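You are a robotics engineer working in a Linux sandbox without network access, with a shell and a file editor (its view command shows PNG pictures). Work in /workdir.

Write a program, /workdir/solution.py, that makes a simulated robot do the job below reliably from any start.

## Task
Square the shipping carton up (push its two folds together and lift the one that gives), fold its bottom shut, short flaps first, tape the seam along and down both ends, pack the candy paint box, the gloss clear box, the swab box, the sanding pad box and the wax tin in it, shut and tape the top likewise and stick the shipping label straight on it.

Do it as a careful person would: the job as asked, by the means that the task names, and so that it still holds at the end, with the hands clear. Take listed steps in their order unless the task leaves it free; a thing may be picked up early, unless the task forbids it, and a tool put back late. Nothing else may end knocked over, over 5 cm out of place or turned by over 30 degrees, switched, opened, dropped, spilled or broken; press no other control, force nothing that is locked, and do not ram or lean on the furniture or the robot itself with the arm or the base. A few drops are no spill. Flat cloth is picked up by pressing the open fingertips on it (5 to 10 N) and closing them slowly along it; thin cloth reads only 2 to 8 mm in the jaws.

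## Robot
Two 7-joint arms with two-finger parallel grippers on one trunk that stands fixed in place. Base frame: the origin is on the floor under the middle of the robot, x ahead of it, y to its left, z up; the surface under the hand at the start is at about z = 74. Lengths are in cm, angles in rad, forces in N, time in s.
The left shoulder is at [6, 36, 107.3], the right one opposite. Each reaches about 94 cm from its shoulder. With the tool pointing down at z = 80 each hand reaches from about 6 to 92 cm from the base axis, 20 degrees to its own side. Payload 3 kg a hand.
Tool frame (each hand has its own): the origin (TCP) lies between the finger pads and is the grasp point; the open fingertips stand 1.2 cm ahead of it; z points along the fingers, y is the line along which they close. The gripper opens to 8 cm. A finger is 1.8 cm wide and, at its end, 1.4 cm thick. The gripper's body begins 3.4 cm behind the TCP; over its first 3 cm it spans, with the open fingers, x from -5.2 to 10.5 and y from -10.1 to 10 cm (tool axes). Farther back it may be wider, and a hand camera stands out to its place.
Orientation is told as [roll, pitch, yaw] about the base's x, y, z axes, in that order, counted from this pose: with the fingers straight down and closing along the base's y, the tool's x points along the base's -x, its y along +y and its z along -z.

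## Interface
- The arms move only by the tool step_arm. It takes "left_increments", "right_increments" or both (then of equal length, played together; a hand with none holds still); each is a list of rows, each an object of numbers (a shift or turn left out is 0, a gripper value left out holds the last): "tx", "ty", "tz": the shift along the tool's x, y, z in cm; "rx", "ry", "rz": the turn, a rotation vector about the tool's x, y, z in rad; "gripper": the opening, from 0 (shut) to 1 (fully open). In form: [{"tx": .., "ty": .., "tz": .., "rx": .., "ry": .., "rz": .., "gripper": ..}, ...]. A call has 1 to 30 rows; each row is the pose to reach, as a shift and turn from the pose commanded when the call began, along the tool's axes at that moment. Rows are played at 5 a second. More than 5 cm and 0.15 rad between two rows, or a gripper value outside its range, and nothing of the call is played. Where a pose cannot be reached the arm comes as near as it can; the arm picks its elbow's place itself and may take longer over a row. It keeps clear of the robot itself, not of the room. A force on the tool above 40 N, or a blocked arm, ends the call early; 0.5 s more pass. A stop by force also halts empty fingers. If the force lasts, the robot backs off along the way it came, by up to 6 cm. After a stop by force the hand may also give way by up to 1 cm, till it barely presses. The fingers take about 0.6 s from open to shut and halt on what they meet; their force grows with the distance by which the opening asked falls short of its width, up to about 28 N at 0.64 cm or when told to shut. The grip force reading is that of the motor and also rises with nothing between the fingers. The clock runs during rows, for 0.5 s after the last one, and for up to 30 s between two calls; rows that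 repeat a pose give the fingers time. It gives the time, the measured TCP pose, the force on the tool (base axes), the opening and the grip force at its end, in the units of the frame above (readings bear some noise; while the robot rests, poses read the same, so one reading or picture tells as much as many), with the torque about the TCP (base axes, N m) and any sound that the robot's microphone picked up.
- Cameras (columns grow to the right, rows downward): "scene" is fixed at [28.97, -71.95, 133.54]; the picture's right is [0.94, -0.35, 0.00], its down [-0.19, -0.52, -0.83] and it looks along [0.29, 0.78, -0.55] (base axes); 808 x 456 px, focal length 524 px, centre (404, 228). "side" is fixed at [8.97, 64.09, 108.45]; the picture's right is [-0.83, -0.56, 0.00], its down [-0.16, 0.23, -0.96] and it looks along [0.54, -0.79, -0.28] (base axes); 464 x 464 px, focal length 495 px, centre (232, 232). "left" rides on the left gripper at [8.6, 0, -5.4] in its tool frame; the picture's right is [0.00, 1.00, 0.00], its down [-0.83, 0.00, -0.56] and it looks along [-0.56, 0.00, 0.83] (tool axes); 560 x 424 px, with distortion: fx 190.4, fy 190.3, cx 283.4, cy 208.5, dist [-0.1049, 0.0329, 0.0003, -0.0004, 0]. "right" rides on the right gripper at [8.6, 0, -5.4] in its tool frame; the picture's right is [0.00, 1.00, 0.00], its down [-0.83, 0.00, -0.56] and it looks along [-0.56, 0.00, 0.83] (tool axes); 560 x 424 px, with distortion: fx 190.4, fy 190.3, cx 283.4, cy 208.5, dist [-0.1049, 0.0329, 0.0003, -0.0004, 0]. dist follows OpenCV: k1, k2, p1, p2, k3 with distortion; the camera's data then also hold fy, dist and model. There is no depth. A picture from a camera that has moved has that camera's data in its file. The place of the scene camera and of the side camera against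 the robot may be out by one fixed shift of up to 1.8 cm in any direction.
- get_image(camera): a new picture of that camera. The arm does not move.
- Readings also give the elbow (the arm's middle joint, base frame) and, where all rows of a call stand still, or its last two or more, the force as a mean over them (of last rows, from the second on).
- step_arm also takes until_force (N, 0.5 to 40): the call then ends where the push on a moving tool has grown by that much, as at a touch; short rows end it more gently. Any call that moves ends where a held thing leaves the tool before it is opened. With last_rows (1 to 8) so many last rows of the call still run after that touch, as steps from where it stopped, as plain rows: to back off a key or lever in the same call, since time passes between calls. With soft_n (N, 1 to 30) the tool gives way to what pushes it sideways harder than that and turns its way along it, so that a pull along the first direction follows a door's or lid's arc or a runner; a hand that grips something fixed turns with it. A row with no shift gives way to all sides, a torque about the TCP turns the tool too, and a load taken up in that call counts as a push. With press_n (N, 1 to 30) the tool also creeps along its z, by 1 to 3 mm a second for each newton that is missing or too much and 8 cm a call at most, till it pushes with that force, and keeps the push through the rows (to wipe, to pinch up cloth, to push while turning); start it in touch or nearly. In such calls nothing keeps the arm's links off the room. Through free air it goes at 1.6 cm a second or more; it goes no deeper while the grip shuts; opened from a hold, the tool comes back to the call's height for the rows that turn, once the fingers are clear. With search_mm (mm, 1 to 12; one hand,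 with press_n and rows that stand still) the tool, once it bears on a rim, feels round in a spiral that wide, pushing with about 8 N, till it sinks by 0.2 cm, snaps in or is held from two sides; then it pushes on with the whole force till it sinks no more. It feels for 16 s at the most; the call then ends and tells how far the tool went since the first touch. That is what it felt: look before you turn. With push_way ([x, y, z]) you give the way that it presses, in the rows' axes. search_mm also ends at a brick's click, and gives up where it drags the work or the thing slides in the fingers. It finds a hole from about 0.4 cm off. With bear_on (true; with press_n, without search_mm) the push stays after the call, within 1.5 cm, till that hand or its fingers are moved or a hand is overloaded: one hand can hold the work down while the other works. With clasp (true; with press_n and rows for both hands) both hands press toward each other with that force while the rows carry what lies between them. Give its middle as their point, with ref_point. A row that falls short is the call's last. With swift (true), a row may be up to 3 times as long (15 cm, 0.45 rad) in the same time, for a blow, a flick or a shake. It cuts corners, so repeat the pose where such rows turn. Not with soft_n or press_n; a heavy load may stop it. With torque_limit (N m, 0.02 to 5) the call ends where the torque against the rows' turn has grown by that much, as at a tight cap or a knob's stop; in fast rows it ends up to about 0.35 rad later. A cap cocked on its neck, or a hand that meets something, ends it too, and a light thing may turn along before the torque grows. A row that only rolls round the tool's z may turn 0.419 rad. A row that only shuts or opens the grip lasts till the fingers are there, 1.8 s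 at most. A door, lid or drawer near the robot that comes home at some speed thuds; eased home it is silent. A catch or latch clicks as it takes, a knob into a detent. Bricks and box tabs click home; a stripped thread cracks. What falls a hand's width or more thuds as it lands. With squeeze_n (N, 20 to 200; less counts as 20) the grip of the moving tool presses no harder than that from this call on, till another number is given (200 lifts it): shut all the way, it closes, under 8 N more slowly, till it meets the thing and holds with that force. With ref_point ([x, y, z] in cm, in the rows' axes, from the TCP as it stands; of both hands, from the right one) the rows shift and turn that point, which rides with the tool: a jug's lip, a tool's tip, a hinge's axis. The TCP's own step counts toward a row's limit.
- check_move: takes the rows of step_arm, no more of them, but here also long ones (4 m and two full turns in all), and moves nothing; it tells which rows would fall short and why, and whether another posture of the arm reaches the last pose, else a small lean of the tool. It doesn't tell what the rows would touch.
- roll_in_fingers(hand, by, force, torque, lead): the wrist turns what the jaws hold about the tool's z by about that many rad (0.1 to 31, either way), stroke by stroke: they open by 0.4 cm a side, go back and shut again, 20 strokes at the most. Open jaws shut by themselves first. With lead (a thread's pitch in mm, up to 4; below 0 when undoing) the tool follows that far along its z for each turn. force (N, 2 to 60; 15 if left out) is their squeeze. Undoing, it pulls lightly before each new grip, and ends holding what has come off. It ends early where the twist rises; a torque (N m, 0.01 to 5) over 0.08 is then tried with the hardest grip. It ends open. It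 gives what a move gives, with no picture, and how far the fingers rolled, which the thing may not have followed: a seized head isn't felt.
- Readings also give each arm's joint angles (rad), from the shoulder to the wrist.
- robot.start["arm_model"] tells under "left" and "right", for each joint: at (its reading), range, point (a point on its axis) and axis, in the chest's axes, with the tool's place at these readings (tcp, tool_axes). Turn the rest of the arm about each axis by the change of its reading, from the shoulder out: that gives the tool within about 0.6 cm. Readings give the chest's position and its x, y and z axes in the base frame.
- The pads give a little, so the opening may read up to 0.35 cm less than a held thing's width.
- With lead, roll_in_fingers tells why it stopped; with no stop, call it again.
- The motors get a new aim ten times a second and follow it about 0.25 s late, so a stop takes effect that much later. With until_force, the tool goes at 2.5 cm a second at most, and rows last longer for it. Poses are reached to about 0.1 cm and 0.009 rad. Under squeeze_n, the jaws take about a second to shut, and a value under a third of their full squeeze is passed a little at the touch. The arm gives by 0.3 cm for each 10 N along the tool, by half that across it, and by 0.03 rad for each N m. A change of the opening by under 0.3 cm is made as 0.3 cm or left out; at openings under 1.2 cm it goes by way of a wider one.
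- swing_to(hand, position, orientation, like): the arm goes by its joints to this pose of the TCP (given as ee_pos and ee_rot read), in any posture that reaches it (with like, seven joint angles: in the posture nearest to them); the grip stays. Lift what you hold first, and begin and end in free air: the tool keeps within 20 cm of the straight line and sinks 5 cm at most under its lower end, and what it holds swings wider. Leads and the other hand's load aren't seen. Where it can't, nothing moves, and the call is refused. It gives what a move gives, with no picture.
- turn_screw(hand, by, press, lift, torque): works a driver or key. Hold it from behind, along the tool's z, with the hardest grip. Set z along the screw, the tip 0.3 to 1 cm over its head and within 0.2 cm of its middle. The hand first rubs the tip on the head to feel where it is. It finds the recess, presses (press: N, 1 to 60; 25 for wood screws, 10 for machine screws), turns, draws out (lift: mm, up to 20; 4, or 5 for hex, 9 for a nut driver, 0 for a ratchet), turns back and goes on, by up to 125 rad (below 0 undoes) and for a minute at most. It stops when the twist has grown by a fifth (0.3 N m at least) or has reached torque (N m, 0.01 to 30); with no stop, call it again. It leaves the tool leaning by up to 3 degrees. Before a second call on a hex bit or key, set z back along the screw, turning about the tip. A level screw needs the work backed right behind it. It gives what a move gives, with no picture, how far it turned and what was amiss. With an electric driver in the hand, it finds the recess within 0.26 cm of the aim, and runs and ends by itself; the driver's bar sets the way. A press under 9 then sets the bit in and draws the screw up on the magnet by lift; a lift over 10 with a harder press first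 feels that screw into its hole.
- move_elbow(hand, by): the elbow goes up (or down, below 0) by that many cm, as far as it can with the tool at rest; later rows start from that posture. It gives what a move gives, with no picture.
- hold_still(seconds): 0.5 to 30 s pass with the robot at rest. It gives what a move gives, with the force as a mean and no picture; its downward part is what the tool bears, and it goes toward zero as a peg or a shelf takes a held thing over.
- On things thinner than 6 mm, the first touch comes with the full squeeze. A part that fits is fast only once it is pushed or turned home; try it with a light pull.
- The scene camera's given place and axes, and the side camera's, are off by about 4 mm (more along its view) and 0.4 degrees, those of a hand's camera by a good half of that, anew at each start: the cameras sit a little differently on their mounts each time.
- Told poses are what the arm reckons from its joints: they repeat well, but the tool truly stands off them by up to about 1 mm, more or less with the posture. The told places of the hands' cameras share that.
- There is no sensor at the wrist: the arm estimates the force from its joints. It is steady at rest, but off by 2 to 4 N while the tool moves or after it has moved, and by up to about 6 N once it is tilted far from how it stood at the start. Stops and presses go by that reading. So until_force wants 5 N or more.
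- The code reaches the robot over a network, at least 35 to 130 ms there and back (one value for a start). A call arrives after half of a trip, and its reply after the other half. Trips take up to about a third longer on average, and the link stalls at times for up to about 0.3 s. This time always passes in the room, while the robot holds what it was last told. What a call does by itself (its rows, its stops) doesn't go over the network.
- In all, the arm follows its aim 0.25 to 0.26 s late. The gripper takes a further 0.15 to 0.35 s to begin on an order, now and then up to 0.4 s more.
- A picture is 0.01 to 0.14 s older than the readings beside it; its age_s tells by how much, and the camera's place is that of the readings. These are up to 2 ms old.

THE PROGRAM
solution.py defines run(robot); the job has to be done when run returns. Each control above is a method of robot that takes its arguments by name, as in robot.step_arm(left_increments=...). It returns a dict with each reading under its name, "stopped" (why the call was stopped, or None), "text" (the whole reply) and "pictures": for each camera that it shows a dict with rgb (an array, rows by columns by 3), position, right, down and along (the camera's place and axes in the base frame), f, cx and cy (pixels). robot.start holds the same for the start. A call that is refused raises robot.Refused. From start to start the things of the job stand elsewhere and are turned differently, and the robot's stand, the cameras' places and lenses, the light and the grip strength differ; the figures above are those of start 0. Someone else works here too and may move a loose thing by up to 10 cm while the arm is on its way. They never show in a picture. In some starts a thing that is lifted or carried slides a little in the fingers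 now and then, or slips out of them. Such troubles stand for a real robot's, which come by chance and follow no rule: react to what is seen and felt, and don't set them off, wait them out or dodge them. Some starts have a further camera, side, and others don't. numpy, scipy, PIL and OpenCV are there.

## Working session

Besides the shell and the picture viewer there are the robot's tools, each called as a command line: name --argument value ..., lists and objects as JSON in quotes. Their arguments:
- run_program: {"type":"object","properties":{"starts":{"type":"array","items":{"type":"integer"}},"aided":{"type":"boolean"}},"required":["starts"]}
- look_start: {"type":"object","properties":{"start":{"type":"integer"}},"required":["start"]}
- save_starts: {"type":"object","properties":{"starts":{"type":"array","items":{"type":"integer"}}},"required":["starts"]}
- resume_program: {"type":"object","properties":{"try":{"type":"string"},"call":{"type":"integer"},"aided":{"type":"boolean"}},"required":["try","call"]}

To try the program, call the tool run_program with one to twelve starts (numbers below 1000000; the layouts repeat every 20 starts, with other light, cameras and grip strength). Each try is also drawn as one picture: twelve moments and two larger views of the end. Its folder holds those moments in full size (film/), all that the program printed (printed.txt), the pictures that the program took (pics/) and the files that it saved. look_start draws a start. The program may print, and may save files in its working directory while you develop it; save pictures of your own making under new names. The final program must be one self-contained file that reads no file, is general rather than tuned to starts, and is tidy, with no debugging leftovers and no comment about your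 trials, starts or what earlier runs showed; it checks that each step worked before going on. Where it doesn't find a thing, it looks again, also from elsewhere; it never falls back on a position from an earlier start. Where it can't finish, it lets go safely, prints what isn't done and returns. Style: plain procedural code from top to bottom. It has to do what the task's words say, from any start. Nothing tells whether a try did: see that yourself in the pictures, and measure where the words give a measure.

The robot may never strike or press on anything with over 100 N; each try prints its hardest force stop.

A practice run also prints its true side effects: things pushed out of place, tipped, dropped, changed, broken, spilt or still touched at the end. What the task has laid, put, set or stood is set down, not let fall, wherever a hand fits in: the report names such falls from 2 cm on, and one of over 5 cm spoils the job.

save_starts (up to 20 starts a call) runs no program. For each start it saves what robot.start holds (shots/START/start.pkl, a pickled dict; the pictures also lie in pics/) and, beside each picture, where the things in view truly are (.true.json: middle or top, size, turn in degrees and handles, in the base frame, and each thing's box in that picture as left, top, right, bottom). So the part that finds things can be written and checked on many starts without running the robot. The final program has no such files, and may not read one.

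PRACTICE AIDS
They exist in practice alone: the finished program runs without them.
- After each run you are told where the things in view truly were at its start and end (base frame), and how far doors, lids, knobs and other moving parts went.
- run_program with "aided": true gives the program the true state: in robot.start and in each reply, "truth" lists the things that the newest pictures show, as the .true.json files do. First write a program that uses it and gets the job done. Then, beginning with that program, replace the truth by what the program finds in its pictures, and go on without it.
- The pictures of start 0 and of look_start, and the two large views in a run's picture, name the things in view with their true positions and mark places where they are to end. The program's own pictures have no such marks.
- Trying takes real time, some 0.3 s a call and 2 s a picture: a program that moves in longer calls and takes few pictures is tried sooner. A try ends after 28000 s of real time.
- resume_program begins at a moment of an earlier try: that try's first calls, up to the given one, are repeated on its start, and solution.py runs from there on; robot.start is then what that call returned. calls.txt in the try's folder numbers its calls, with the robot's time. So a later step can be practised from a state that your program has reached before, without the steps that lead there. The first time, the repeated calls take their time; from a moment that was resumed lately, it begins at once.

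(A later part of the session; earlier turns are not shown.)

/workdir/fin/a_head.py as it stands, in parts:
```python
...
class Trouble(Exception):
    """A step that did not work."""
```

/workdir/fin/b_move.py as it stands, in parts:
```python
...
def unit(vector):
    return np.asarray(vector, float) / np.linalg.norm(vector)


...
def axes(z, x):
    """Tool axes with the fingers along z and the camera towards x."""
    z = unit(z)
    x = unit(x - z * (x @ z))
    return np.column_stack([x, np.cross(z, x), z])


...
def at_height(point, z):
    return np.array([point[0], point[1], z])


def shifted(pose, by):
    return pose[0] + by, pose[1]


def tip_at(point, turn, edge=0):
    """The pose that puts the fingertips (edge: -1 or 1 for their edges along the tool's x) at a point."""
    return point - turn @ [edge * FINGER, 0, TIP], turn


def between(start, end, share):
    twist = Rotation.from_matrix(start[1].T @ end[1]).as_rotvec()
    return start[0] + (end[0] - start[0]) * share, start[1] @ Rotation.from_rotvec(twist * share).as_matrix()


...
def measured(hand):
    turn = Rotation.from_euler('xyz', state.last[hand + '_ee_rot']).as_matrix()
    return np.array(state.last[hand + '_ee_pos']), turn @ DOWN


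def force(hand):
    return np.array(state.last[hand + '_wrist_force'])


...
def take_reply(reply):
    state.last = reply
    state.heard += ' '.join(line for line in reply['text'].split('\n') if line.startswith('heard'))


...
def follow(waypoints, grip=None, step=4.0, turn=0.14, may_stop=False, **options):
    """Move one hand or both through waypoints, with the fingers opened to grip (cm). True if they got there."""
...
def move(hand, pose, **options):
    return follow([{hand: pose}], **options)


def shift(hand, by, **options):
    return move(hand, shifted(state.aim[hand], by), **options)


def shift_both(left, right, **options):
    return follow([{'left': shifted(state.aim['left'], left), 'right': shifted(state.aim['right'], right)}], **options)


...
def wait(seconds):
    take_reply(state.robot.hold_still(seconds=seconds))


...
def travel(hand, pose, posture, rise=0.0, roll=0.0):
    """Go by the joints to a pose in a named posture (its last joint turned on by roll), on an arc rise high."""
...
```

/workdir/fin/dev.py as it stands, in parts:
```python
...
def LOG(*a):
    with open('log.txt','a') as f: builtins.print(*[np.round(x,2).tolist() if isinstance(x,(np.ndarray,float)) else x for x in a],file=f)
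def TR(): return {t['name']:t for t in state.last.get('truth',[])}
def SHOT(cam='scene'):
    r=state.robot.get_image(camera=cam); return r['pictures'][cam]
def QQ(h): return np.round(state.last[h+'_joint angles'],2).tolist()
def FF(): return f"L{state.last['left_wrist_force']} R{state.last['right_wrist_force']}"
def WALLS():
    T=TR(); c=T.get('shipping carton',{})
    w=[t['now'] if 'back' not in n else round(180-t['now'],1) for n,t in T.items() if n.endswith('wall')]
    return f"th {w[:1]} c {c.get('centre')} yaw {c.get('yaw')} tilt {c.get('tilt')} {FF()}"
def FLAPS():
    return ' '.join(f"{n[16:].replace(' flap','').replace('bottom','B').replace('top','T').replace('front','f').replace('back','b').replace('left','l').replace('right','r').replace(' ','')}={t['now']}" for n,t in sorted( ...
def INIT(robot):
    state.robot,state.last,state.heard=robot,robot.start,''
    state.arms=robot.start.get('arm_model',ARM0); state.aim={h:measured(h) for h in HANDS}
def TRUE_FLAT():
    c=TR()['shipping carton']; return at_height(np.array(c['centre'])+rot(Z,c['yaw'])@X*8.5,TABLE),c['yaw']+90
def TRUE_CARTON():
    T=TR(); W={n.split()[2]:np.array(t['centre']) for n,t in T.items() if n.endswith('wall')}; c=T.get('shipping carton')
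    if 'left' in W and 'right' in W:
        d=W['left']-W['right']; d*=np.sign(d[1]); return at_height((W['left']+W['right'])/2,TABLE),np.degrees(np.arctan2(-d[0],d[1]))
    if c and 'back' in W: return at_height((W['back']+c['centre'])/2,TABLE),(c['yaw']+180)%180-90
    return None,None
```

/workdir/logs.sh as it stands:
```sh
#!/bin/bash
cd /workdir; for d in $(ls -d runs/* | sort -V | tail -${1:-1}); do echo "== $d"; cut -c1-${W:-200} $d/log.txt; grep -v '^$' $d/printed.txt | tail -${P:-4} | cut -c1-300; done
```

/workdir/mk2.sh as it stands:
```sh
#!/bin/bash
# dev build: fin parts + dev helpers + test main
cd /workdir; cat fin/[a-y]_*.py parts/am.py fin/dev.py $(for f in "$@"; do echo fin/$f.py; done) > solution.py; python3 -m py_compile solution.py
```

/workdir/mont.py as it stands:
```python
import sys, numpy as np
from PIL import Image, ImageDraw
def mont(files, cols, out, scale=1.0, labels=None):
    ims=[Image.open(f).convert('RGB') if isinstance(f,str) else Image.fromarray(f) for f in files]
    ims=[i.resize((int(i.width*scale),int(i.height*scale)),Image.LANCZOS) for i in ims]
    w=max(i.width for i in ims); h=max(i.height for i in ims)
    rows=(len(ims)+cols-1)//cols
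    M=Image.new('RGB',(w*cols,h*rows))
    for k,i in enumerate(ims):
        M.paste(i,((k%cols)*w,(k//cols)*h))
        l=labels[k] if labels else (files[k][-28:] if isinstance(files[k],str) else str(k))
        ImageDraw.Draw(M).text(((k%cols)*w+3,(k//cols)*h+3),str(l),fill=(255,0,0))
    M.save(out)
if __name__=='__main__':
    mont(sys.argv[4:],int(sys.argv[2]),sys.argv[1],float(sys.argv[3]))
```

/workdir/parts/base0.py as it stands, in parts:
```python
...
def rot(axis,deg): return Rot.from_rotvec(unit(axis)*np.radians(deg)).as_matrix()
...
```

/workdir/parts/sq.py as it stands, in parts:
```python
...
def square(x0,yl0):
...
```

View /workdir/tmp/m1.png

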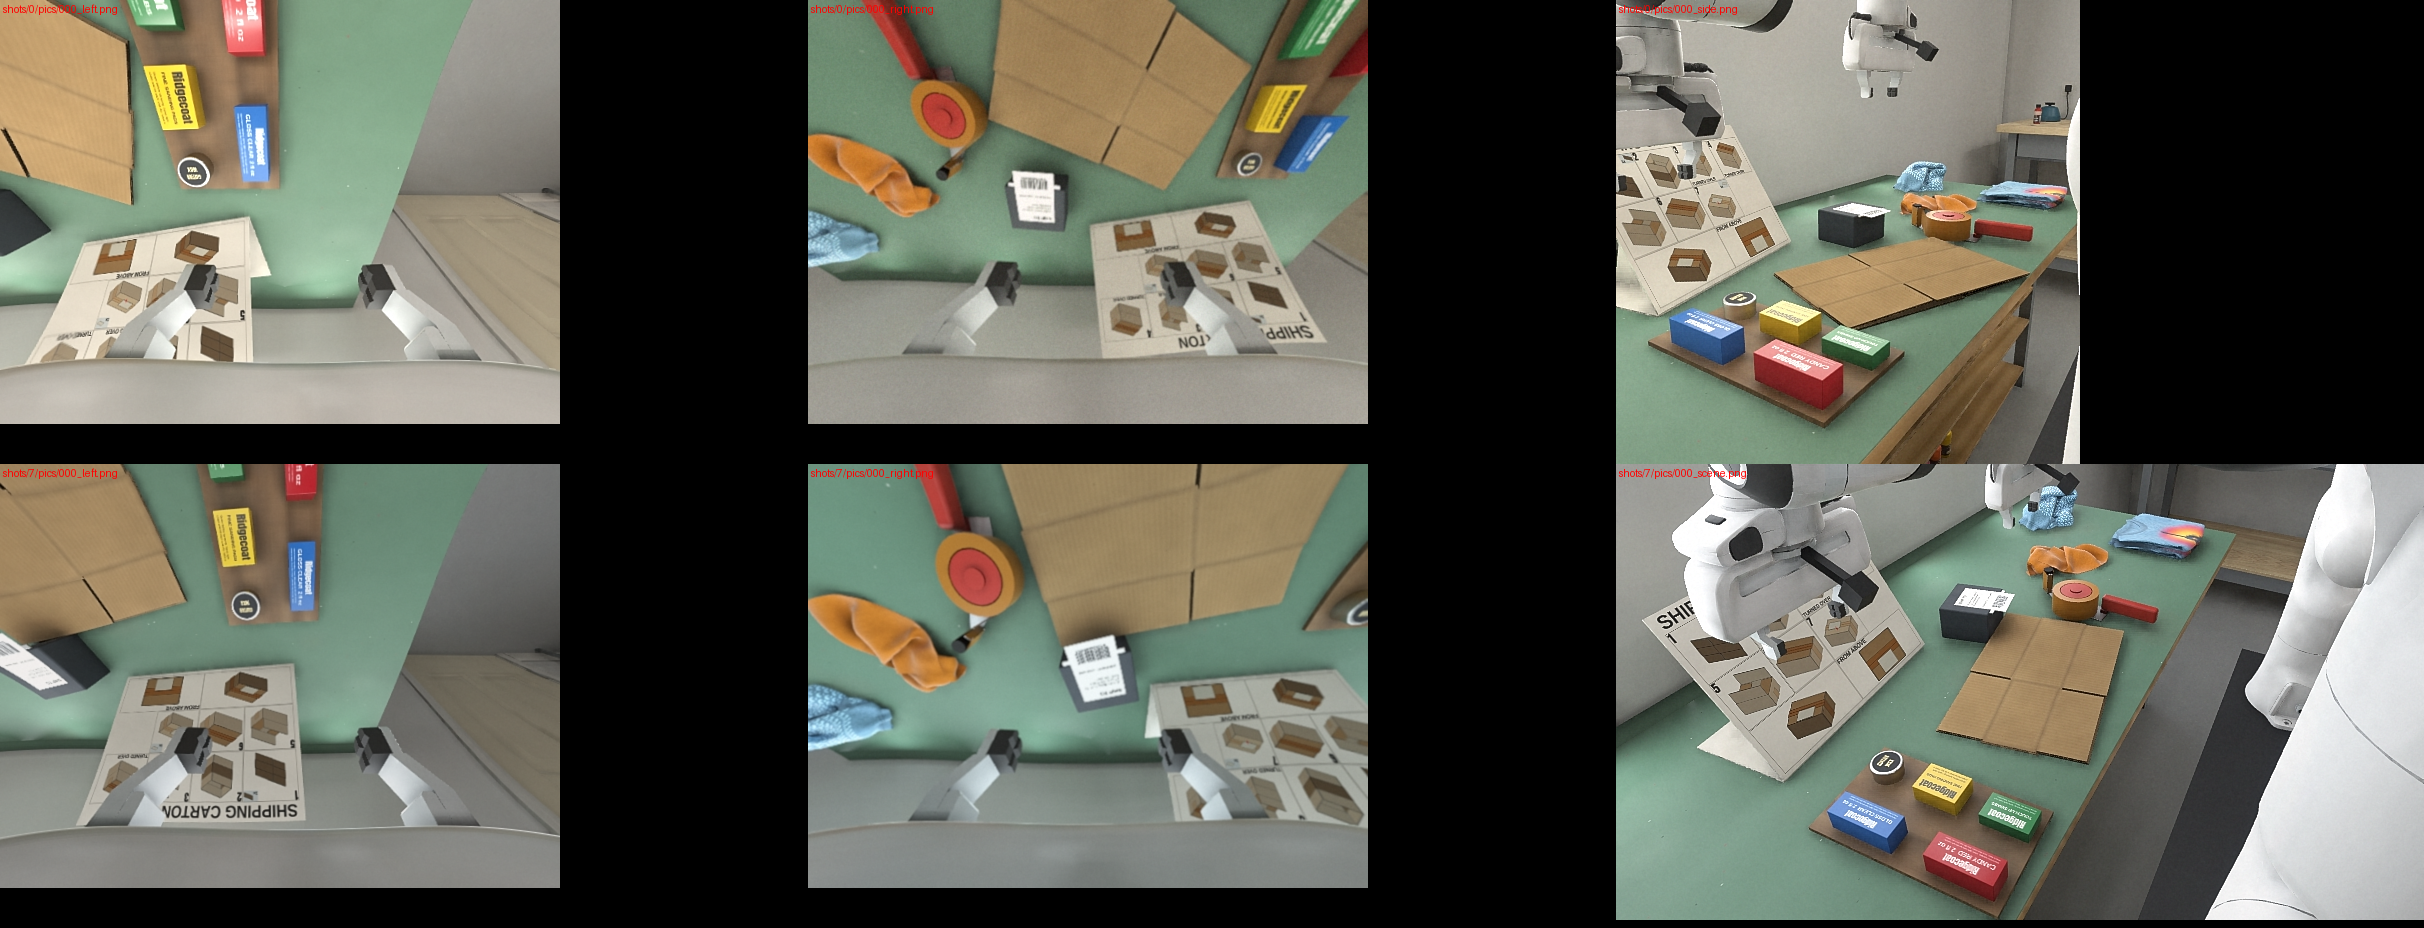

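```bash
cd /workdir; cat > fin/c_stub.py <<'EOF'
# ---------------------------------------------------------------- looking (stub)
CAMERA = 8.6     # the hand camera's place along the tool's x

def view_pose(target, side, back, height):
    """Fingers down, with the camera back from the target towards side."""
    return at_height(target + side * (back - CAMERA), height), axes(-Z, side)

def picture(hand, tag=''):
    import pickle
    take_reply(state.robot.get_image(camera=hand))
    pic = state.last['pictures'][hand]
    state.count = getattr(state, 'count', 0) + 1
    pickle.dump(dict(pic=pic, truth=state.last.get('truth'), tool=measured(hand), tag=tag, hand=hand), open(f'v{state.count:03d}_{tag}_{hand}.pkl', 'wb'))
    return pic

def find_flat():
    picture('right', 'flat')
    return TRUE_FLAT()

def views_of(middle, yaw, height, tag):
    frame = rot(Z, yaw)
    follow([{hand: view_pose(middle, frame @ unit([-0.8, side, 0]), 32, height) for hand, side in zip(HANDS, (1, -1))}], grip=8)
    return [picture(hand, tag) for hand in HANDS]

def find_carton(middle, yaw, height, tag):
    views_of(middle, yaw, height, tag)
    SHOT()
    return TRUE_CARTON()


EOF
cat > fin/d_square.py <<'EOF'
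# ---------------------------------------------------------------- carrying the carton between both hands

def clasp_poses(middle, frame, half):
    """Both hands' fingertips half from middle along the frame's y, cameras towards its z."""
    return {hand: tip_at(middle + frame @ [0, side * half, FINGER], frame @ axes([0, -side * cos(15), -sin(15)], Z), 1)
            for hand, side in zip(HANDS, (1, -1))}


def pinch(way):
    """How hard the hands push towards each other."""
    return (force('left') - force('right')) @ way / 2


def clasp(middle, frame):
    """Close both hands on the carton's short walls. Gives their half distance."""
    follow([clasp_poses(middle, frame, 14.5)], grip=3.6)
    follow([clasp_poses(middle, frame, 13.0)], step=1.0)
    idle, half = pinch(frame[:, 1]), 12.15
    while half > 11.3:
        follow([clasp_poses(middle, frame, half)], step=0.5)
        LOG('clasp', half, pinch(frame[:, 1]) - idle)
        if pinch(frame[:, 1]) - idle > 8:
            return half
        half -= 0.1
    raise Trouble('the carton was not between the hands')


def carry(start, goal, height):
    """Clasp the carton at start, roll it at a height and set it down at goal (both poses of the clasp)."""
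    half = clasp(*start)
    raised = [(at_height(middle, height), frame) for middle, frame in (start, goal)]
    follow([clasp_poses(*raised[0], half)], step=2)
    follow([clasp_poses(*between(*raised, share), half) for share in np.linspace(0, 1, 17)[1:]])
    LOG('rolled', QQ('left'), QQ('right'), FF())
    follow([clasp_poses(goal[0] + Z, goal[1], half)], step=2)
    follow([clasp_poses(*goal, half)], step=0.4)
    LOG('down', FF())
    follow([clasp_poses(*goal, 14.5)], step=1)


# ---------------------------------------------------------------- squaring the carton up

def slide_flat(middle, yaw):
    """Press the fingertips of both hands on the flat carton and slide it to where its folds can be reached."""
    def hands(share, height):
        place, frame = middle + (FLAT_SPOT - middle) * share, rot(Z, yaw * (1 - share))
        return {hand: tip_at(place + frame @ [-2.0, along, height], frame @ axes(-Z, Y))
                for hand, along in (('left', 14.0), ('right', -10.0))}

    follow([hands(0, 14)], grip=4.4)
    follow([hands(0, 2.2)], step=2.5)
    idle = {hand: force(hand)[2] for hand in HANDS}
    for height in np.arange(1.2, 0.3, -0.12):
        follow([hands(0, height)], step=0.4)
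        LOG('slide', height, FF())
        if min(force(hand)[2] - idle[hand] for hand in HANDS) > 5:
            break
    follow([hands(share, height) for share in np.linspace(0, 1, 6)[1:]], step=0.7, turn=0.04)
    LOG('slid', FF())
    shift_both(Z * 8, Z * 8)


def tube(corner, angle, lean=0.0):
    """The lying carton, opened by angle and leaning on its lower right corner: its left fold, the way up its
    short walls and the way out of the right one."""
    up = Z * sin(angle - lean) - Y * cos(angle - lean)
    return corner + LONG * (Y * cos(lean) + Z * sin(lean)), up, np.cross(X, up)


def leaning(tilt):
    """Fingers that close along x and point down, the wrist leaning to the left by tilt."""
    return rot(X, -tilt) @ axes(-Z, Y)


def prise_open(middle):
    """Push the folds together, lift the right one, and crease the walls so far that they stay half open."""
    first = middle + [0, (SHORT - LONG) / 2, CARD]

    def hands(angle, squeeze, corner):
        tilt = max(0.0, (angle - 38) / 1.55)
        fold, up, out = tube(corner, angle, 0.55 * tilt)
        heel = max(0.0, 1 - angle / 25)
        left = fold + Y * (CARD * sin(angle) * (1 - tilt / 42) - squeeze) - Z * 0.15
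        right = corner + up * SHORT + out * CARD + Y * squeeze - Z * (0.4 - 0.3 * heel)
        return {'left': tip_at(left, leaning(tilt), -1),
                'right': tip_at(right, rot(Y, -5.5 * heel) @ leaning(-0.55 * tilt), 1)}

    follow([{hand: shifted(pose, Z * 8) for hand, pose in hands(2, -1.0, first).items()}], grip=4.4)
    follow([hands(2, -1.0, first)], step=1.5)
    idle, squeeze = pinch(Y), 0.1
    LOG('low', FF())
    while True:
        follow([hands(2, squeeze, first)], step=0.3)
        push = pinch(Y) - idle
        if push > 26:
            break
        squeeze += min(0.3, (29 - push) * 0.02)
        if squeeze > 1.6:
            raise Trouble('the folds were not between the hands')
    LOG('pinch', push, squeeze, WALLS())
    for angles in (np.linspace(2, 10, 9), np.linspace(10, 50, 15), np.linspace(50, 100, 15)):
        follow([hands(angle, np.interp(angle, [6, 20, 40], [squeeze, 0.3, 0.1]),
                      first - Y * np.interp(angle, [10, 50], [0, 6])) for angle in angles[1:]])
        LOG('open', angles[-1], WALLS())
    SHOT()
    corner = first - Y * 6
    follow([hands(angle, 0.1, corner) for angle in np.linspace(100, 50, 15)[1:]])
    LOG('back', WALLS())
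    shift('left', Y + Z * 0.3, step=1)
    shift('left', Z * 5, step=2)
    LOG('free', WALLS())
    return corner


def overfold(corner, as_far_as):
    """Take the half open carton by its short walls and fold it past square, so that it springs back to square."""
    def hands(angle, squeeze=0.1):
        lean, share = max(0.0, angle - 90), min(1.0, (angle - 50) / 40)
        fold, up, out = tube(corner, angle, lean)
        left = fold + up * (4.6 + share) - out * (CARD - squeeze)
        right = corner + up * (SHORT - 2.5 * share) + out * CARD + Y * squeeze - Z * 0.4
        right[1] = min(right[1], (corner + up * SHORT + out * CARD)[1] + squeeze)
        return {'left': tip_at(left, leaning(10 + 42 * share), -1),
                'right': tip_at(right, leaning(-np.interp(angle, [100, 130], [0, 35])), 1)}

    move('left', shifted(hands(50)['left'], Y + Z), step=2)
    follow([hands(50)], step=0.5)
    LOG('regrip', WALLS())
    follow([hands(angle) for angle in np.linspace(50, 90, 16)[1:]])
    LOG('90', WALLS())
    follow([hands(angle, 0.2) for angle in np.linspace(90, as_far_as, 25)[1:]])
    LOG('over', WALLS())
    SHOT()
    follow([hands(angle, 0.2) for angle in np.linspace(as_far_as, 90, 19)[1:]])
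    LOG('90', WALLS())
    shift_both(Y * 2.5, -Y * 2.5, step=0.5)
    LOG('rest', WALLS())


def stand_up(middle):
    """Roll the lying carton on to its top flaps at the station."""
    grasp = middle - X * 0.85
    follow([clasp_poses(grasp + Z * 6, np.eye(3), 15.5)])
    frame = rot(Z, STATION_YAW) @ rot(Y, 90)
    carry((grasp, np.eye(3)), (at_height(STATION, 88.5), frame), 96)
    follow([clasp_poses(at_height(STATION, 108), frame, 19)])


EOF
cat > fin/t1.py <<'EOF'
def run(robot):
    INIT(robot)
    follow([{'right': view_pose(FLAT_SPOT, -X, 9, 108), 'left': (np.array([52., 30, 105]), DOWN)}])
    middle, yaw = find_flat(); LOG('flat', middle, yaw)
    slide_flat(middle, yaw)
    follow([{'right': view_pose(FLAT_SPOT, -X, 9, 108), 'left': (np.array([48., 22, 105]), axes(-Z, Y))}])
    middle, yaw = find_flat(); LOG('flat', middle, yaw)
    corner = prise_open(middle)
    overfold(corner, 135)
    SHOT()
    stand_up(corner + [0, LONG / 2, SHORT / 2])
    LOG(QQ('left'), QQ('right'))
    for hand, side in zip(HANDS, (1, -1)):
        travel(hand, view_pose(STATION, rot(Z, 10) @ unit([-0.8, side, 0]), 32, 110), 'down', roll=-side * 50)
    LOG(*find_carton(STATION, 10, 110, 'stand'), WALLS(), FLAPS(), QQ('left'), QQ('right'))
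EOF
./mk2.sh t1
```

```text
(no output)
```

run_program --starts '[0]' --aided true

```text
start 0: the program crashed; ended at 2 s after 2 calls; force stops 0; side effects: none; picture: runs/042_start0/film.png
truly, at the start (base frame, cm): shipping carton middle [53.0, -6.8, 74.2], turned -113.0 degrees; candy paint box middle [42.0, 25.0, 76.7], turned 0.0 degrees; shipping carton inside top [48.9, -5.0, 82.8], turned -113.0 degrees; gloss clear box middle [58.0, 24.9, 76.7], turned 0.0 degrees; swab box middle [40.4, 15.0, 75.9], turned 0.0 degrees; sanding pad box middle [51.7, 15.0, 76.3], turned 0.0 degrees; wax tin middle [62.1, 14.9, 76.1], turned -90.0 degrees; shipping label middle [68.5, -29.9, 81.5], turned -95.0 degrees; goods board middle [51.0, 19.5, 74.4], turned -90.0 degrees; shipping carton back top flap middle [54.9, -26.1, 75.2], turned to 0.0 degrees (shut 90.0, open 0.0); shipping carton back wall middle [46.3, -22.4, 75.2], turned to 178.0 degrees (shut 90.0, open 0.0); shipping carton front top flap middle [61.7, -10.5, 74.2], turned to 0.0 degrees (shut 90.0, open 0.0); label feeder middle [71.1, -30.1, 77.7], turned -95.0 degrees; shipping carton right top flap middle [53.2, -29.1, 74.5], turned to -0.0 degrees (shut 90.0, open 0.0); shipping carton left top flap middle [62.7, -7.1, 74.9], turned to 0.0 degrees (shut 90.0, open 0.0); shipping carton right wall middle [44.9, -25.6, 74.5], turned to 2.0 degrees (shut 90.0, open 0.0)
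truly, at the end (base frame, cm): shipping carton middle [53.0, -6.8, 74.2], turned -113.0 degrees; candy paint box middle [42.0, 25.0, 76.7], turned 0.0 degrees; shipping carton inside top [48.9, -5.0, 82.8], turned -113.0 degrees; gloss clear box middle [58.0, 24.9, 76.7], turned 0.0 degrees; swab box middle [40.4, 15.0, 75.9], turned 0.0 degrees; sanding pad box middle [51.7, 15.0, 76.3], turned 0.0 degrees; wax tin middle [62.1, 14.9, 76.1], turned -90.0 degrees; shipping label middle [68.5, -29.9, 81.5], turned -95.0 degrees; goods board middle [51.0, 19.5, 74.4], turned -90.0 degrees; shipping carton back bottom flap middle [37.7, -18.6, 75.2], turned to 0.0 degrees (shut 90.0, open 0.0); shipping carton back wall middle [46.3, -22.4, 75.2], turned to 178.0 degrees (shut 90.0, open 0.0); shipping carton right bottom flap middle [36.7, -22.0, 74.5], turned to -0.0 degrees (shut 90.0, open 0.0); shipping carton right wall middle [44.9, -25.6, 74.5], turned to 2.0 degrees (shut 90.0, open 0.0); shipping carton front bottom flap middle [44.4, -3.0, 74.2], turned to 0.0 degrees (shut 90.0, open 0.0); shipping carton back top flap middle [54.9, -26.1, 75.2], turned to 0.0 degrees (shut 90.0, open 0.0); shipping carton left bottom flap middle [46.2, 0.0, 74.9], turned to 0.0 degrees (shut 90.0, open 0.0)
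truly, parts that move: shipping carton back top flap turns from 90 (shut) to 0 (open) degrees: 0 at the start, 0 to 0 on the way, 0 at the end; shipping carton back wall turns from 90 (shut) to 0 (open) degrees: 178 at the start, 178 to 178 on the way, 178 at the end; shipping carton front top flap turns from 90 (shut) to 0 (open) degrees: 0 at the start, 0 to 0 on the way, 0 at the end; shipping carton right top flap turns from 90 (shut) to 0 (open) degrees: -0 at the start, -0 to -0 on the way, -0 at the end; shipping carton left top flap turns from 90 (shut) to 0 (open) degrees: 0 at the start, 0 to 0 on the way, 0 at the end; shipping carton right wall turns from 90 (shut) to 0 (open) degrees: 2 at the start, 2 to 2 on the way, 2 at the end; shipping carton back bottom flap turns from 90 (shut) to 0 (open) degrees: 0 at the start, 0 to 0 on the way, 0 at the end; shipping carton right bottom flap turns from 90 (shut) to 0 (open) degrees: -0 at the start, -0 to -0 on the way, -0 at the end
Traceback (most recent call last):
  File "solution.py", line 444, in run
    middle, yaw = find_flat(); LOG('flat', middle, yaw)
                  ~~~~~~~~~^^
  File "solution.py", line 253, in find_flat
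    picture('right', 'flat')
    ~~~~~~~^^^^^^^^^^^^^^^^^
  File "solution.py", line 249, in picture
    pickle.dump(dict(pic=pic, truth=state.last.get('truth'), tool=measured(hand), tag=tag, hand=hand), open(f'v{state.count:03d}_{tag}_{hand}.pkl', 'wb'))
                                                                  ~~~~~~~~^^^^^^
  File "solution.py", line 102, in measured
    turn = Rotation.from_euler('xyz', state.last[hand + '_ee_rot']).as_matrix()
                                      ~~~~~~~~~~^^^^^^^^^^^^^^^^^^
KeyError: 'right_ee_rot'
```

```bash
cd /workdir; ./logs.sh 1
```

```text
== runs/042_start0
  File "solution.py", line 102, in measured
    turn = Rotation.from_euler('xyz', state.last[hand + '_ee_rot']).as_matrix()
                                      ~~~~~~~~~~^^^^^^^^^^^^^^^^^^
KeyError: 'right_ee_rot'cut: runs/042_start0/log.txt: No such file or directory
```

```bash
cd /workdir; python3 - <<'EOF'
import re
s=open('fin/c_stub.py').read()
s=s.replace("""    take_reply(state.robot.get_image(camera=hand))
    pic = state.last['pictures'][hand]
""","""    pic = SHOT(hand)
""").replace("truth=state.last.get('truth')","truth=state.truth")
open('fin/c_stub.py','w').write(s)
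s=open('fin/dev.py').read()
s=s.replace("def TR(): return {t['name']:t for t in state.last.get('truth',[])}","def TR(): return {t['name']:t for t in (state.last.get('truth') if state.last is not state.shot_at else state.truth) or []}")
s=s.replace("r=state.robot.get_image(camera=cam); return r['pictures'][cam]","r=state.robot.get_image(camera=cam); state.truth=r.get('truth'); state.shot_at=state.last; return r['pictures'][cam]")
s=s.replace("state.robot,state.last,state.heard=robot,robot.start,''","state.robot,state.last,state.heard,state.shot_at,state.truth=robot,robot.start,'',None,None")
open('fin/dev.py','w').write(s)
EOF
./mk2.sh t1
```

```text
(no output)
```

run_program --starts '[0,7]' --aided true

```text
start 0: the program crashed; ended at 80 s after 45 calls; force stops 0; side effects: none; picture: runs/043_start0/film.png
truly, at the start (base frame, cm): shipping carton middle [53.0, -6.8, 74.2], turned -113.0 degrees; candy paint box middle [42.0, 25.0, 76.7], turned 0.0 degrees; shipping carton inside top [48.9, -5.0, 82.8], turned -113.0 degrees; gloss clear box middle [58.0, 24.9, 76.7], turned 0.0 degrees; swab box middle [40.4, 15.0, 75.9], turned 0.0 degrees; sanding pad box middle [51.7, 15.0, 76.3], turned 0.0 degrees; wax tin middle [62.1, 14.9, 76.1], turned -90.0 degrees; shipping label middle [68.5, -29.9, 81.5], turned -95.0 degrees; goods board middle [51.0, 19.5, 74.4], turned -90.0 degrees; shipping carton back top flap middle [54.9, -26.1, 75.2], turned to 0.0 degrees (shut 90.0, open 0.0); shipping carton back wall middle [46.3, -22.4, 75.2], turned to 178.0 degrees (shut 90.0, open 0.0); shipping carton front top flap middle [61.7, -10.5, 74.2], turned to 0.0 degrees (shut 90.0, open 0.0); label feeder middle [71.1, -30.1, 77.7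], turned -95.0 degrees; shipping carton right top flap middle [53.2, -29.1, 74.5], turned to -0.0 degrees (shut 90.0, open 0.0); shipping carton left top flap middle [62.7, -7.1, 74.9], turned to 0.0 degrees (shut 90.0, open 0.0); shipping carton right wall middle [44.9, -25.6, 74.5], turned to 2.0 degrees (shut 90.0, open 0.0)
truly, at the end (base frame, cm): shipping carton middle [45.3, -10.0, 74.2], turned -90.0 degrees; candy paint box middle [42.2, 27.0, 76.7], turned -1.0 degrees; shipping carton inside top [40.8, -10.0, 82.8], turned -90.0 degrees; gloss clear box middle [58.2, 26.6, 76.7], turned -1.0 degrees; swab box middle [38.8, 17.4, 75.9], turned 2.0 degrees; sanding pad box middle [51.7, 16.8, 76.3], turned -1.0 degrees; wax tin middle [62.1, 16.5, 76.1], turned -91.0 degrees; shipping label middle [68.5, -29.9, 81.5], turned -95.0 degrees; shipping carton back wall middle [45.2, -26.4, 79.1], turned to 164.6 degrees (shut 90.0, open 0.0); shipping carton back bottom flap middle [35.8, -26.4, 79.1], turned to 0.2 degrees (shut 90.0, open 0.0); shipping carton left wall middle [45.3, -6.2, 76.8], turned to 15.4 degrees (shut 90.0, open 0.0); shipping carton right bottom flap middle [36.2, -30.2, 76.4], turned to 0.1 degrees (shut 90.0, open 0.0); shipping carton back top flap middle [54.6, -26.5, 79.1], turned to 0.2 degrees (shut 90.0, open 0.0); shipping carton left bottom flap middle [36.3, -6.1, 76.8], turned to 0.1 degrees (shut 90.0, open 0.0); shipping carton right top flap middle [54.1, -30.3, 76.4], turned to -0.1 degrees (shut 90.0, open 0.0); shipping carton left top flap middle [54.3, -6.2, 76.8], turned to 0.0 degrees (shut 90.0, open 0.0)
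truly, parts that move: shipping carton back top flap turns from 90 (shut) to 0 (open) degrees: 0 at the start, 0 to 0.2 on the way, 0.2 at the end; shipping carton back wall turns from 90 (shut) to 0 (open) degrees: 178 at the start, 98 to 178 on the way, 164.6 at the end; shipping carton front top flap turns from 90 (shut) to 0 (open) degrees: 0 at the start, 0 to 0.7 on the way, 0.7 at the end; shipping carton right top flap turns from 90 (shut) to 0 (open) degrees: -0 at the start, -0.1 to -0 on the way, -0.1 at the end; shipping carton left top flap turns from 90 (shut) to 0 (open) degrees: 0 at the start, 0 to 0 on the way, 0 at the end; shipping carton right wall turns from 90 (shut) to 0 (open) degrees: 2 at the start, 2 to 82 on the way, 15.4 at the end; shipping carton back bottom flap turns from 90 (shut) to 0 (open) degrees: 0 at the start, 0 to 0.2 on the way, 0.2 at the end; shipping carton right bottom flap turns from 90 (shut) to 0 (open) degrees: -0 at the start, -0 to 0.1 on the way, 0.1 at the end
Traceback (most recent call last):
  File "solution.py", line 450, in run
    stand_up(corner + [0, LONG / 2, SHORT / 2])
    ~~~~~~~~^^^^^^^^^^^^^^^^^^^^^^^^^^^^^^^^^^^
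  File "solution.py", line 410, in stand_up
    carry((grasp, np.eye(3)), (at_height(STATION, 88.5), frame), 96)
    ~~~~~^^^^^^^^^^^^^^^^^^^^^^^^^^^^^^^^^^^^^^^^^^^^^^^^^^^^^^^^^^^
  File "solution.py", line 295, in carry
    half = clasp(*start)
  File "solution.py", line 290, in clasp
    raise Trouble('the carton was not between the hands')
<run_path>.Trouble: the carton was not between the hands

start 7: the program crashed; ended at 62 s after 35 calls; force stops 1, the hardest at 40 N; side effects: pk pads is still touched; picture: runs/043_start7/film.png
truly, at the start (base frame, cm): shipping carton middle [47.8, -11.1, 74.2], turned -78.0 degrees; candy paint box middle [38.3, 24.1, 76.7], turned 3.0 degrees; shipping carton inside top [43.4, -12.0, 82.8], turned -78.0 degrees; gloss clear box middle [54.3, 25.0, 76.7], turned 3.0 degrees; swab box middle [37.4, 14.1, 75.9], turned 3.0 degrees; sanding pad box middle [48.7, 14.7, 76.3], turned 3.0 degrees; wax tin middle [59.0, 15.3, 76.1], turned -87.0 degrees; shipping label middle [68.6, -29.7, 81.5], turned -75.0 degrees; label feeder middle [71.1, -29.0, 77.7], turned -75.0 degrees; shipping carton back top flap middle [60.5, -25.7, 75.2], turned to 0.0 degrees (shut 90.0, open 0.0); shipping carton back wall middle [51.3, -27.7, 75.2], turned to 178.0 degrees (shut 90.0, open 0.0); shipping carton right wall middle [52.1, -31.1, 74.5], turned to 2.0 degrees (shut 90.0, open 0.0); red tape gun middle [50.7, -47.5, 76.9], turned -2.0 degrees; shipping carton back bottom flap middle [42.1, -29.6, 75.2], turned to 0.0 degrees (shut 90.0, open 0.0); shipping carton right bottom flap middle [43.3, -33.0, 74.5], turned to -0.0 degrees (shut 90.0, open 0.0); goods board middle [47.6, 19.1, 74.4], turned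 -87.0 degrees
truly, at the end (base frame, cm): shipping carton middle [44.8, -10.1, 74.2], turned -90.0 degrees; candy paint box middle [38.4, 24.5, 76.7], turned 3.0 degrees; shipping carton inside top [40.3, -10.0, 82.8], turned -90.0 degrees; gloss clear box middle [54.4, 25.4, 76.7], turned 3.0 degrees; swab box middle [37.5, 14.4, 75.9], turned 3.0 degrees; sanding pad box middle [48.8, 15.7, 76.3], turned 4.0 degrees; wax tin middle [59.1, 15.7, 76.1], turned -87.0 degrees; shipping label middle [68.6, -29.7, 81.5], turned -75.0 degrees; shipping carton left wall middle [44.8, -5.9, 77.8], turned to 22.4 degrees (shut 90.0, open 0.0); shipping carton back wall middle [44.7, -25.8, 81.0], turned to 157.6 degrees (shut 90.0, open 0.0); shipping carton left top flap middle [53.8, -5.9, 77.8], turned to 0.0 degrees (shut 90.0, open 0.0); shipping carton left bottom flap middle [35.8, -5.8, 77.8], turned to 0.1 degrees (shut 90.0, open 0.0); shipping carton back top flap middle [54.0, -25.8, 81.0], turned to 0.1 degrees (shut 90.0, open 0.0); shipping carton back bottom flap middle [35.3, -25.7, 81.0], turned to 0.2 degrees (shut 90.0, open 0.0); shipping carton right wall middle [44.6, -30.0, 77.4], turned to 22.4 degrees (shut 90.0, open 0.0); shipping carton right bottom flap middle [35.6, -29.9, 77.4], turned to 0.1 degrees (shut 90.0, open 0.0)
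truly, parts that move: shipping carton back top flap turns from 90 (shut) to 0 (open) degrees: 0 at the start, 0 to 0.1 on the way, 0.1 at the end; shipping carton back wall turns from 90 (shut) to 0 (open) degrees: 178 at the start, 98.1 to 178 on the way, 157.6 at the end; shipping carton right wall turns from 90 (shut) to 0 (open) degrees: 2 at the start, 2 to 81.9 on the way, 22.4 at the end; shipping carton back bottom flap turns from 90 (shut) to 0 (open) degrees: 0 at the start, 0 to 0.2 on the way, 0.2 at the end; shipping carton right bottom flap turns from 90 (shut) to 0 (open) degrees: -0 at the start, -0 to 0.1 on the way, 0.1 at the end; shipping carton left wall turns from 90 (shut) to 0 (open) degrees: 2 at the start, 2 to 81.9 on the way, 22.4 at the end; shipping carton left bottom flap turns from 90 (shut) to 0 (open) degrees: 0 at the start, 0 to 0.1 on the way, 0.1 at the end; shipping carton front bottom flap turns from 90 (shut) to 0 (open) degrees: 0 at the start, 0 to 0.1 on the way, 0 at the end
Traceback (most recent call last):
  File "solution.py", line 448, in run
    overfold(corner, 135)
    ~~~~~~~~^^^^^^^^^^^^^
  File "solution.py", line 401, in overfold
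    shift_both(Y * 2.5, -Y * 2.5, step=0.5)
    ~~~~~~~~~~^^^^^^^^^^^^^^^^^^^^^^^^^^^^^
  File "solution.py", line 165, in shift_both
    return follow([{'left': shifted(state.aim['left'], left), 'right': shifted(state.aim['right'], right)}], **options)
  File "solution.py", line 152, in follow
    raise Trouble('a move ended early: ' + stop)
<run_path>.Trouble: a move ended early: stopped in row 3 (left hand): the force on the tool passed its limit at 40 N (the readings are from after the stop); the commanded pose is now the measured one
```

```bash
cd /workdir; ./logs.sh 2
```

```text
== runs/043_start0
flat [49.68, -14.62, 74.0] -23.0
slide 1.2 L[0.4, -1.2, 3.8] R[-0.5, -0.2, 3.2]
slide 1.08 L[0.0, -0.3, 5.1] R[-1.3, -0.5, 6.7]
slide 0.96 L[0.1, 0.2, 6.4] R[-2.0, -0.7, 10.5]
slid L[4.0, -2.2, 3.5] R[4.2, 2.9, 10.0]
flat [44.65, -14.9, 74.0] -1.0
low L[0.7, -1.4, 2.4] R[0.2, 0.3, 0.3]
pinch 26.45 1.01 th [2.2] c [44.9, -6.3, 74.2] yaw -90.0 tilt 0 L[-0.2, 24.4, 7.3] R[0.8, -26.8, -0.5]
open 10.0 th [10.4] c [44.9, -6.3, 74.2] yaw -90.0 tilt 0 L[-0.3, 20.4, 6.1] R[0.4, -21.1, -0.2]
open 50.0 th [49.8] c [44.9, -12.3, 75.1] yaw -90.0 tilt 4 L[-1.0, 2.1, -0.5] R[0.7, -3.4, -0.6]
open 100.0 th [82.0] c [44.9, -14.2, 82.5] yaw -90.0 tilt 3 L[-0.7, 0.6, 0.6] R[0.0, -1.6, -0.9]
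back th [22.7] c [45.3, -10.1, 74.2] yaw -90.0 tilt 0 L[0.9, -0.1, 0.3] R[0.2, 1.4, 0.3]
free th [22.7] c [45.3, -10.1, 74.2] yaw -90.0 tilt 0 L[0.1, -1.0, 0.8] R[0.6, 0.7, 0.6]
regrip th [22.7] c [45.3, -10.1, 74.2] yaw -90.0 tilt 0 L[2.8, -1.0, 1.9] R[-0.4, -0.7, -0.2]
90 th [22.7] c [45.3, -10.1, 74.2] yaw -90.0 tilt 0 L[0.8, -7.7, 21.5] R[-0.1, -0.6, -1.1]
over th [22.7] c [45.3, -10.1, 74.2] yaw -90.0 tilt 0 L[0.9, 0.0, 2.5] R[1.2, 0.0, -0.3]
90 th [22.7] c [45.3, -10.1, 74.2] yaw -90.0 tilt 0 L[1.3, -8.1, 20.7] R[-0.4, 0.9, -0.4]
rest th [22.7] c [45.3, -10.1, 74.2] yaw -90.0 tilt 0 L[-0.6, -8.1, 21.7] R[0.1, 1.9, -0.9]
clasp 12.15 0.7
clasp 12.05 0.4
clasp 11.95 0.1
clasp 11.85 -0.45
clasp 11.75 -0.25
clasp 11.65 0.7
clasp 11.55 0.55
clasp 11.45 0.95
clasp 11.35 0.95
    half = clasp(*start)
  File "solution.py", line 290, in clasp
    raise Trouble('the carton was not between the hands')
<run_path>.Trouble: the carton was not between the hands
== runs/043_start7
flat [49.57, -19.41, 74.0] 12.0
slide 1.2 L[-0.5, 0.5, 1.5] R[0.4, -1.0, 4.2]
slide 1.08 L[-0.1, 0.1, 2.6] R[-0.5, -1.1, 7.0]
slide 0.96 L[-0.1, -0.1, 4.4] R[-2.2, -1.9, 12.0]
slide 0.84 L[-0.7, 0.4, 5.6] R[-2.8, -1.7, 14.8]
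slide 0.72 L[-0.4, 1.2, 6.9] R[-1.6, -0.6, 17.1]
slid L[1.8, -0.5, 7.5] R[5.7, -7.6, 15.7]
flat [44.8, -15.1, 74.0] 0.0
low L[-0.3, -0.7, -0.4] R[1.5, 0.5, 1.3]
pinch 28.5 1.04 th [2.1] c [44.8, -6.6, 74.2] yaw -90.0 tilt 0 L[-0.5, 27.4, 5.9] R[0.3, -28.4, 1.2]
open 10.0 th [10.0] c [44.8, -6.6, 74.2] yaw -90.0 tilt 0 L[1.0, 22.5, 4.0] R[-0.5, -22.8, 2.5]
open 50.0 th [49.5] c [44.8, -12.6, 75.1] yaw -90.0 tilt 4 L[1.4, 2.7, -1.0] R[2.0, -2.5, -0.5]
open 100.0 th [81.9] c [44.7, -14.4, 82.5] yaw -90.0 tilt 3 L[0.2, 2.1, -2.3] R[1.2, -3.0, -0.6]
back th [22.4] c [44.8, -10.1, 74.2] yaw -90.0 tilt 0 L[-0.6, 0.7, 0.0] R[0.8, 0.3, 1.7]
free th [22.4] c [44.8, -10.1, 74.2] yaw -90.0 tilt 0 L[-0.2, -0.5, -1.0] R[0.9, -0.1, 1.5]
regrip th [22.4] c [44.8, -10.1, 74.2] yaw -90.0 tilt 0 L[0.0, 2.4, 0.1] R[0.9, -1.3, -1.0]
90 th [22.4] c [44.8, -10.1, 74.2] yaw -90.0 tilt 0 L[-3.0, -11.7, 31.0] R[0.2, -1.3, 1.8]
over th [22.4] c [44.8, -10.1, 74.2] yaw -90.0 tilt 0 L[0.8, 0.9, -0.8] R[1.3, 0.7, -0.1]
90 th [22.4] c [44.8, -10.1, 74.2] yaw -90.0 tilt 0 L[-2.8, -9.1, 31.6] R[1.2, 0.2, -1.2]
    return follow([{'left': shifted(state.aim['left'], left), 'right': shifted(state.aim['right'], right)}], **options)
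  File "solution.py", line 152, in follow
    raise Trouble('a move ended early: ' + stop)
<run_path>.Trouble: a move ended early: stopped in row 3 (left hand): the force on the tool passed its limit at 40 N (the readings are from after the stop); the commanded pose is now the measured one
```

```bash
cd /workdir; ls runs/043_start0 runs/043_start0/film runs/043_start0/pics | head -50; python3 mont.py tmp/m1.png 3 0.8 $(ls runs/043_start0/film/* | sed -n 4,9p)
```

```text
runs/043_start0:
calls.txt
film
film.png
log.txt
pics
printed.txt
solution.py
v001_flat_right.pkl
v002_flat_right.pkl

runs/043_start0/film:
00_0s.png
01_6s.png
02_20s.png
03_27s.png
04_41s.png
05_41s.png
06_53s.png
07_58s.png
08_64s.png
09_64s.png
10_75s.png
11_80s.png

runs/043_start0/pics:
000_left.json
000_left.png
000_right.json
000_right.png
000_scene.json
000_scene.png
000_side.json
000_side.png
002_right.json
002_right.png
014_right.json
014_right.png
028_scene.json
028_scene.png
039_scene.json
039_scene.png
043_scene.json
043_scene.png
```

View /workdir/tmp/m1.png

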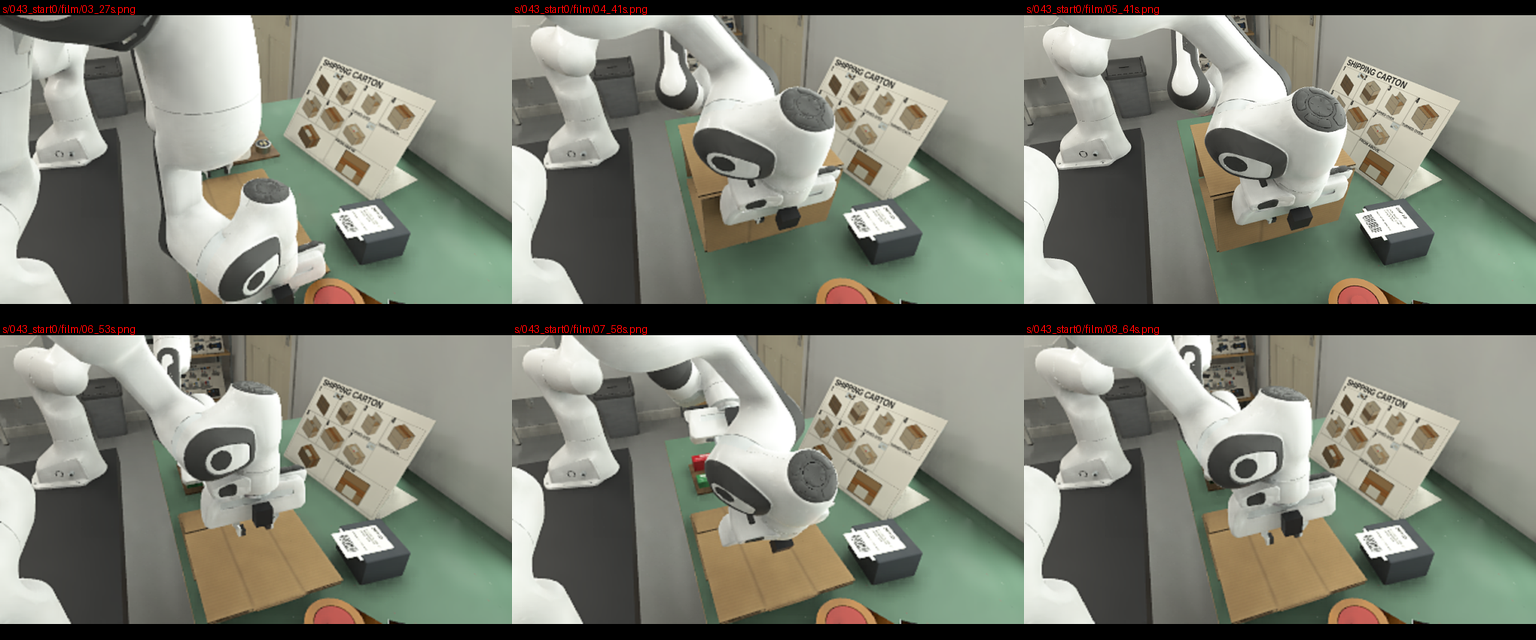

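```bash
cd /workdir; python3 - <<'EOF'
s=open('fin/d_square.py').read()
a=s.index("def slide_flat"); b=s.index("def stand_up")
s=s[:a]+'''def slide_flat(middle, yaw):
    """Press the fingertips of both hands on the flat carton and slide it to where its folds can be reached."""
    def hands(share, above=0.0):
        place, frame = middle + (FLAT_SPOT - middle) * share, rot(Z, yaw * (1 - share))
        return {hand: tip_at(place + frame @ [-2.0, along, height[hand] + above], frame @ axes(-Z, Y))
                for hand, along in (('left', 14.0), ('right', -10.0))}

    height = {hand: 1.3 for hand in HANDS}
    follow([hands(0, 12)], grip=4.4)
    follow([hands(0, 1)], step=2.5)
    idle = {hand: force(hand)[2] for hand in HANDS}
    for _ in range(8):
        follow([hands(0)], step=0.4)
        light = [hand for hand in HANDS if force(hand)[2] - idle[hand] < 5]
        if not light:
            break
        height.update({hand: height[hand] - 0.13 for hand in light})
    LOG('slide', height, FF())
    follow([hands(share) for share in np.linspace(0, 1, 6)[1:]], step=0.7, turn=0.04)
    shift_both(Z * 8, Z * 8)


def tube(corner, angle, lean):
    """The lying carton, opened by angle and leaning on its lower right corner: its left fold, the way up its
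    short walls and the way out of the right one."""
    up = Z * sin(angle - lean) - Y * cos(angle - lean)
    return corner + LONG * (Y * cos(lean) + Z * sin(lean)), up, np.cross(X, up)


def leaning(tilt):
    """Fingers that close along x and point down, the wrist leaning to the left by tilt."""
    return rot(X, -tilt) @ axes(-Z, Y)


def prise_open(middle):
    """Push the folds together, lift the right one, and crease the walls so far that they stay half open."""
    first = middle + [0, (SHORT - LONG) / 2, CARD]
    last = first - Y * 10

    def hands(angle, squeeze, corner):
        tilt = np.interp(angle, [38, 100], [0, 42])
        rise = max(2.2 * sin(tilt), 11.4 * sin(tilt) - 4.6 * cos(tilt) + 0.8)    # keeps the camera off the table
        fold, up, out = tube(corner, angle, np.degrees(np.arcsin(rise / LONG)))
        heel = max(0.0, 1 - angle / 25)                                          # keeps the hand off the tape roll
        left = fold + Y * (CARD * sin(angle) * (1 - tilt / 42) - squeeze) - Z * 0.15
        right = corner + up * SHORT + out * CARD + Y * squeeze - Z * (0.4 - 0.3 * heel)
        return {'left': tip_at(left, leaning(tilt), -1), 'right': tip_at(right, rot(Y, -5.5 * heel) @ leaning(0), 1)}

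    follow([{hand: shifted(pose, Z * 8) for hand, pose in hands(2, -1.0, first).items()}], grip=4.4)
    follow([hands(2, -1.0, first)], step=1.5)
    idle, squeeze = pinch(Y), 0.1
    while True:
        follow([hands(2, squeeze, first)], step=0.3)
        push = pinch(Y) - idle
        if push > 26:
            break
        squeeze += min(0.3, (29 - push) * 0.02)
        if squeeze > 1.6:
            raise Trouble('the folds were not between the hands')
    LOG('pinch', push, squeeze, WALLS())
    for angles in (np.linspace(2, 10, 9), np.linspace(10, 60, 22), np.linspace(60, 100, 13)):
        follow([hands(angle, np.interp(angle, [6, 20, 40], [squeeze, 0.3, 0.1]),
                      first + (last - first) * np.interp(angle, [22, 60], [0, 1])) for angle in angles[1:]])
        LOG('open', angles[-1], WALLS())
    wait(3)
    follow([hands(angle, 0.1, last) for angle in np.linspace(100, 50, 15)[1:]])
    LOG('back', WALLS())
    shift('left', Y + Z * 0.3, step=1)
    shift('left', Z * 5, step=2)
    LOG('free', WALLS())
    return last


def overfold(corner, as_far_as):
    """Take the half open carton by its short walls and fold it past square, so that it springs back to square."""
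    def hands(angle, squeeze=0.1):
        share = min(1.0, (angle - 50) / 40)
        fold, up, out = tube(corner, angle, max(0.0, angle - 90))
        left = fold + up * (6.4 + share) - out * (CARD - squeeze)
        right = corner + up * SHORT + out * CARD + Y * squeeze - Z * (0.4 + 2.1 * share)
        return {'left': tip_at(left, leaning(10 + 42 * share), -1),
                'right': tip_at(right, leaning(-np.interp(angle, [90, 135], [0, 40])), 1)}

    move('left', shifted(hands(50)['left'], Y + Z), step=2)
    follow([hands(50)], step=0.5)
    LOG('regrip', WALLS())
    follow([hands(angle) for angle in np.linspace(50, 90, 16)[1:]])
    LOG('90', WALLS())
    follow([hands(angle, 0.2) for angle in np.linspace(90, as_far_as, 25)[1:]])
    LOG('over', WALLS())
    follow([hands(angle, 0.2) for angle in np.linspace(as_far_as, 90, 19)[1:]])
    LOG('90', WALLS())
    shift_both(Y * 1.5 + Z * 0.3, -Y * 2.5, step=0.4)
    shift_both(Z * 8, Z * 2)
    LOG('rest', WALLS())


'''+s[b:]
open('fin/d_square.py','w').write(s)
EOF
sed -i 's/^def run(robot):/def main(robot):/' fin/t1.py
cat >> fin/dev.py <<'EOF'
def run(robot):
    import traceback
    try: main(robot)
    except Exception as e: LOG('EXC',traceback.format_exc()[-500:])
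EOF
./mk2.sh t1
```

```text
(no output)
```

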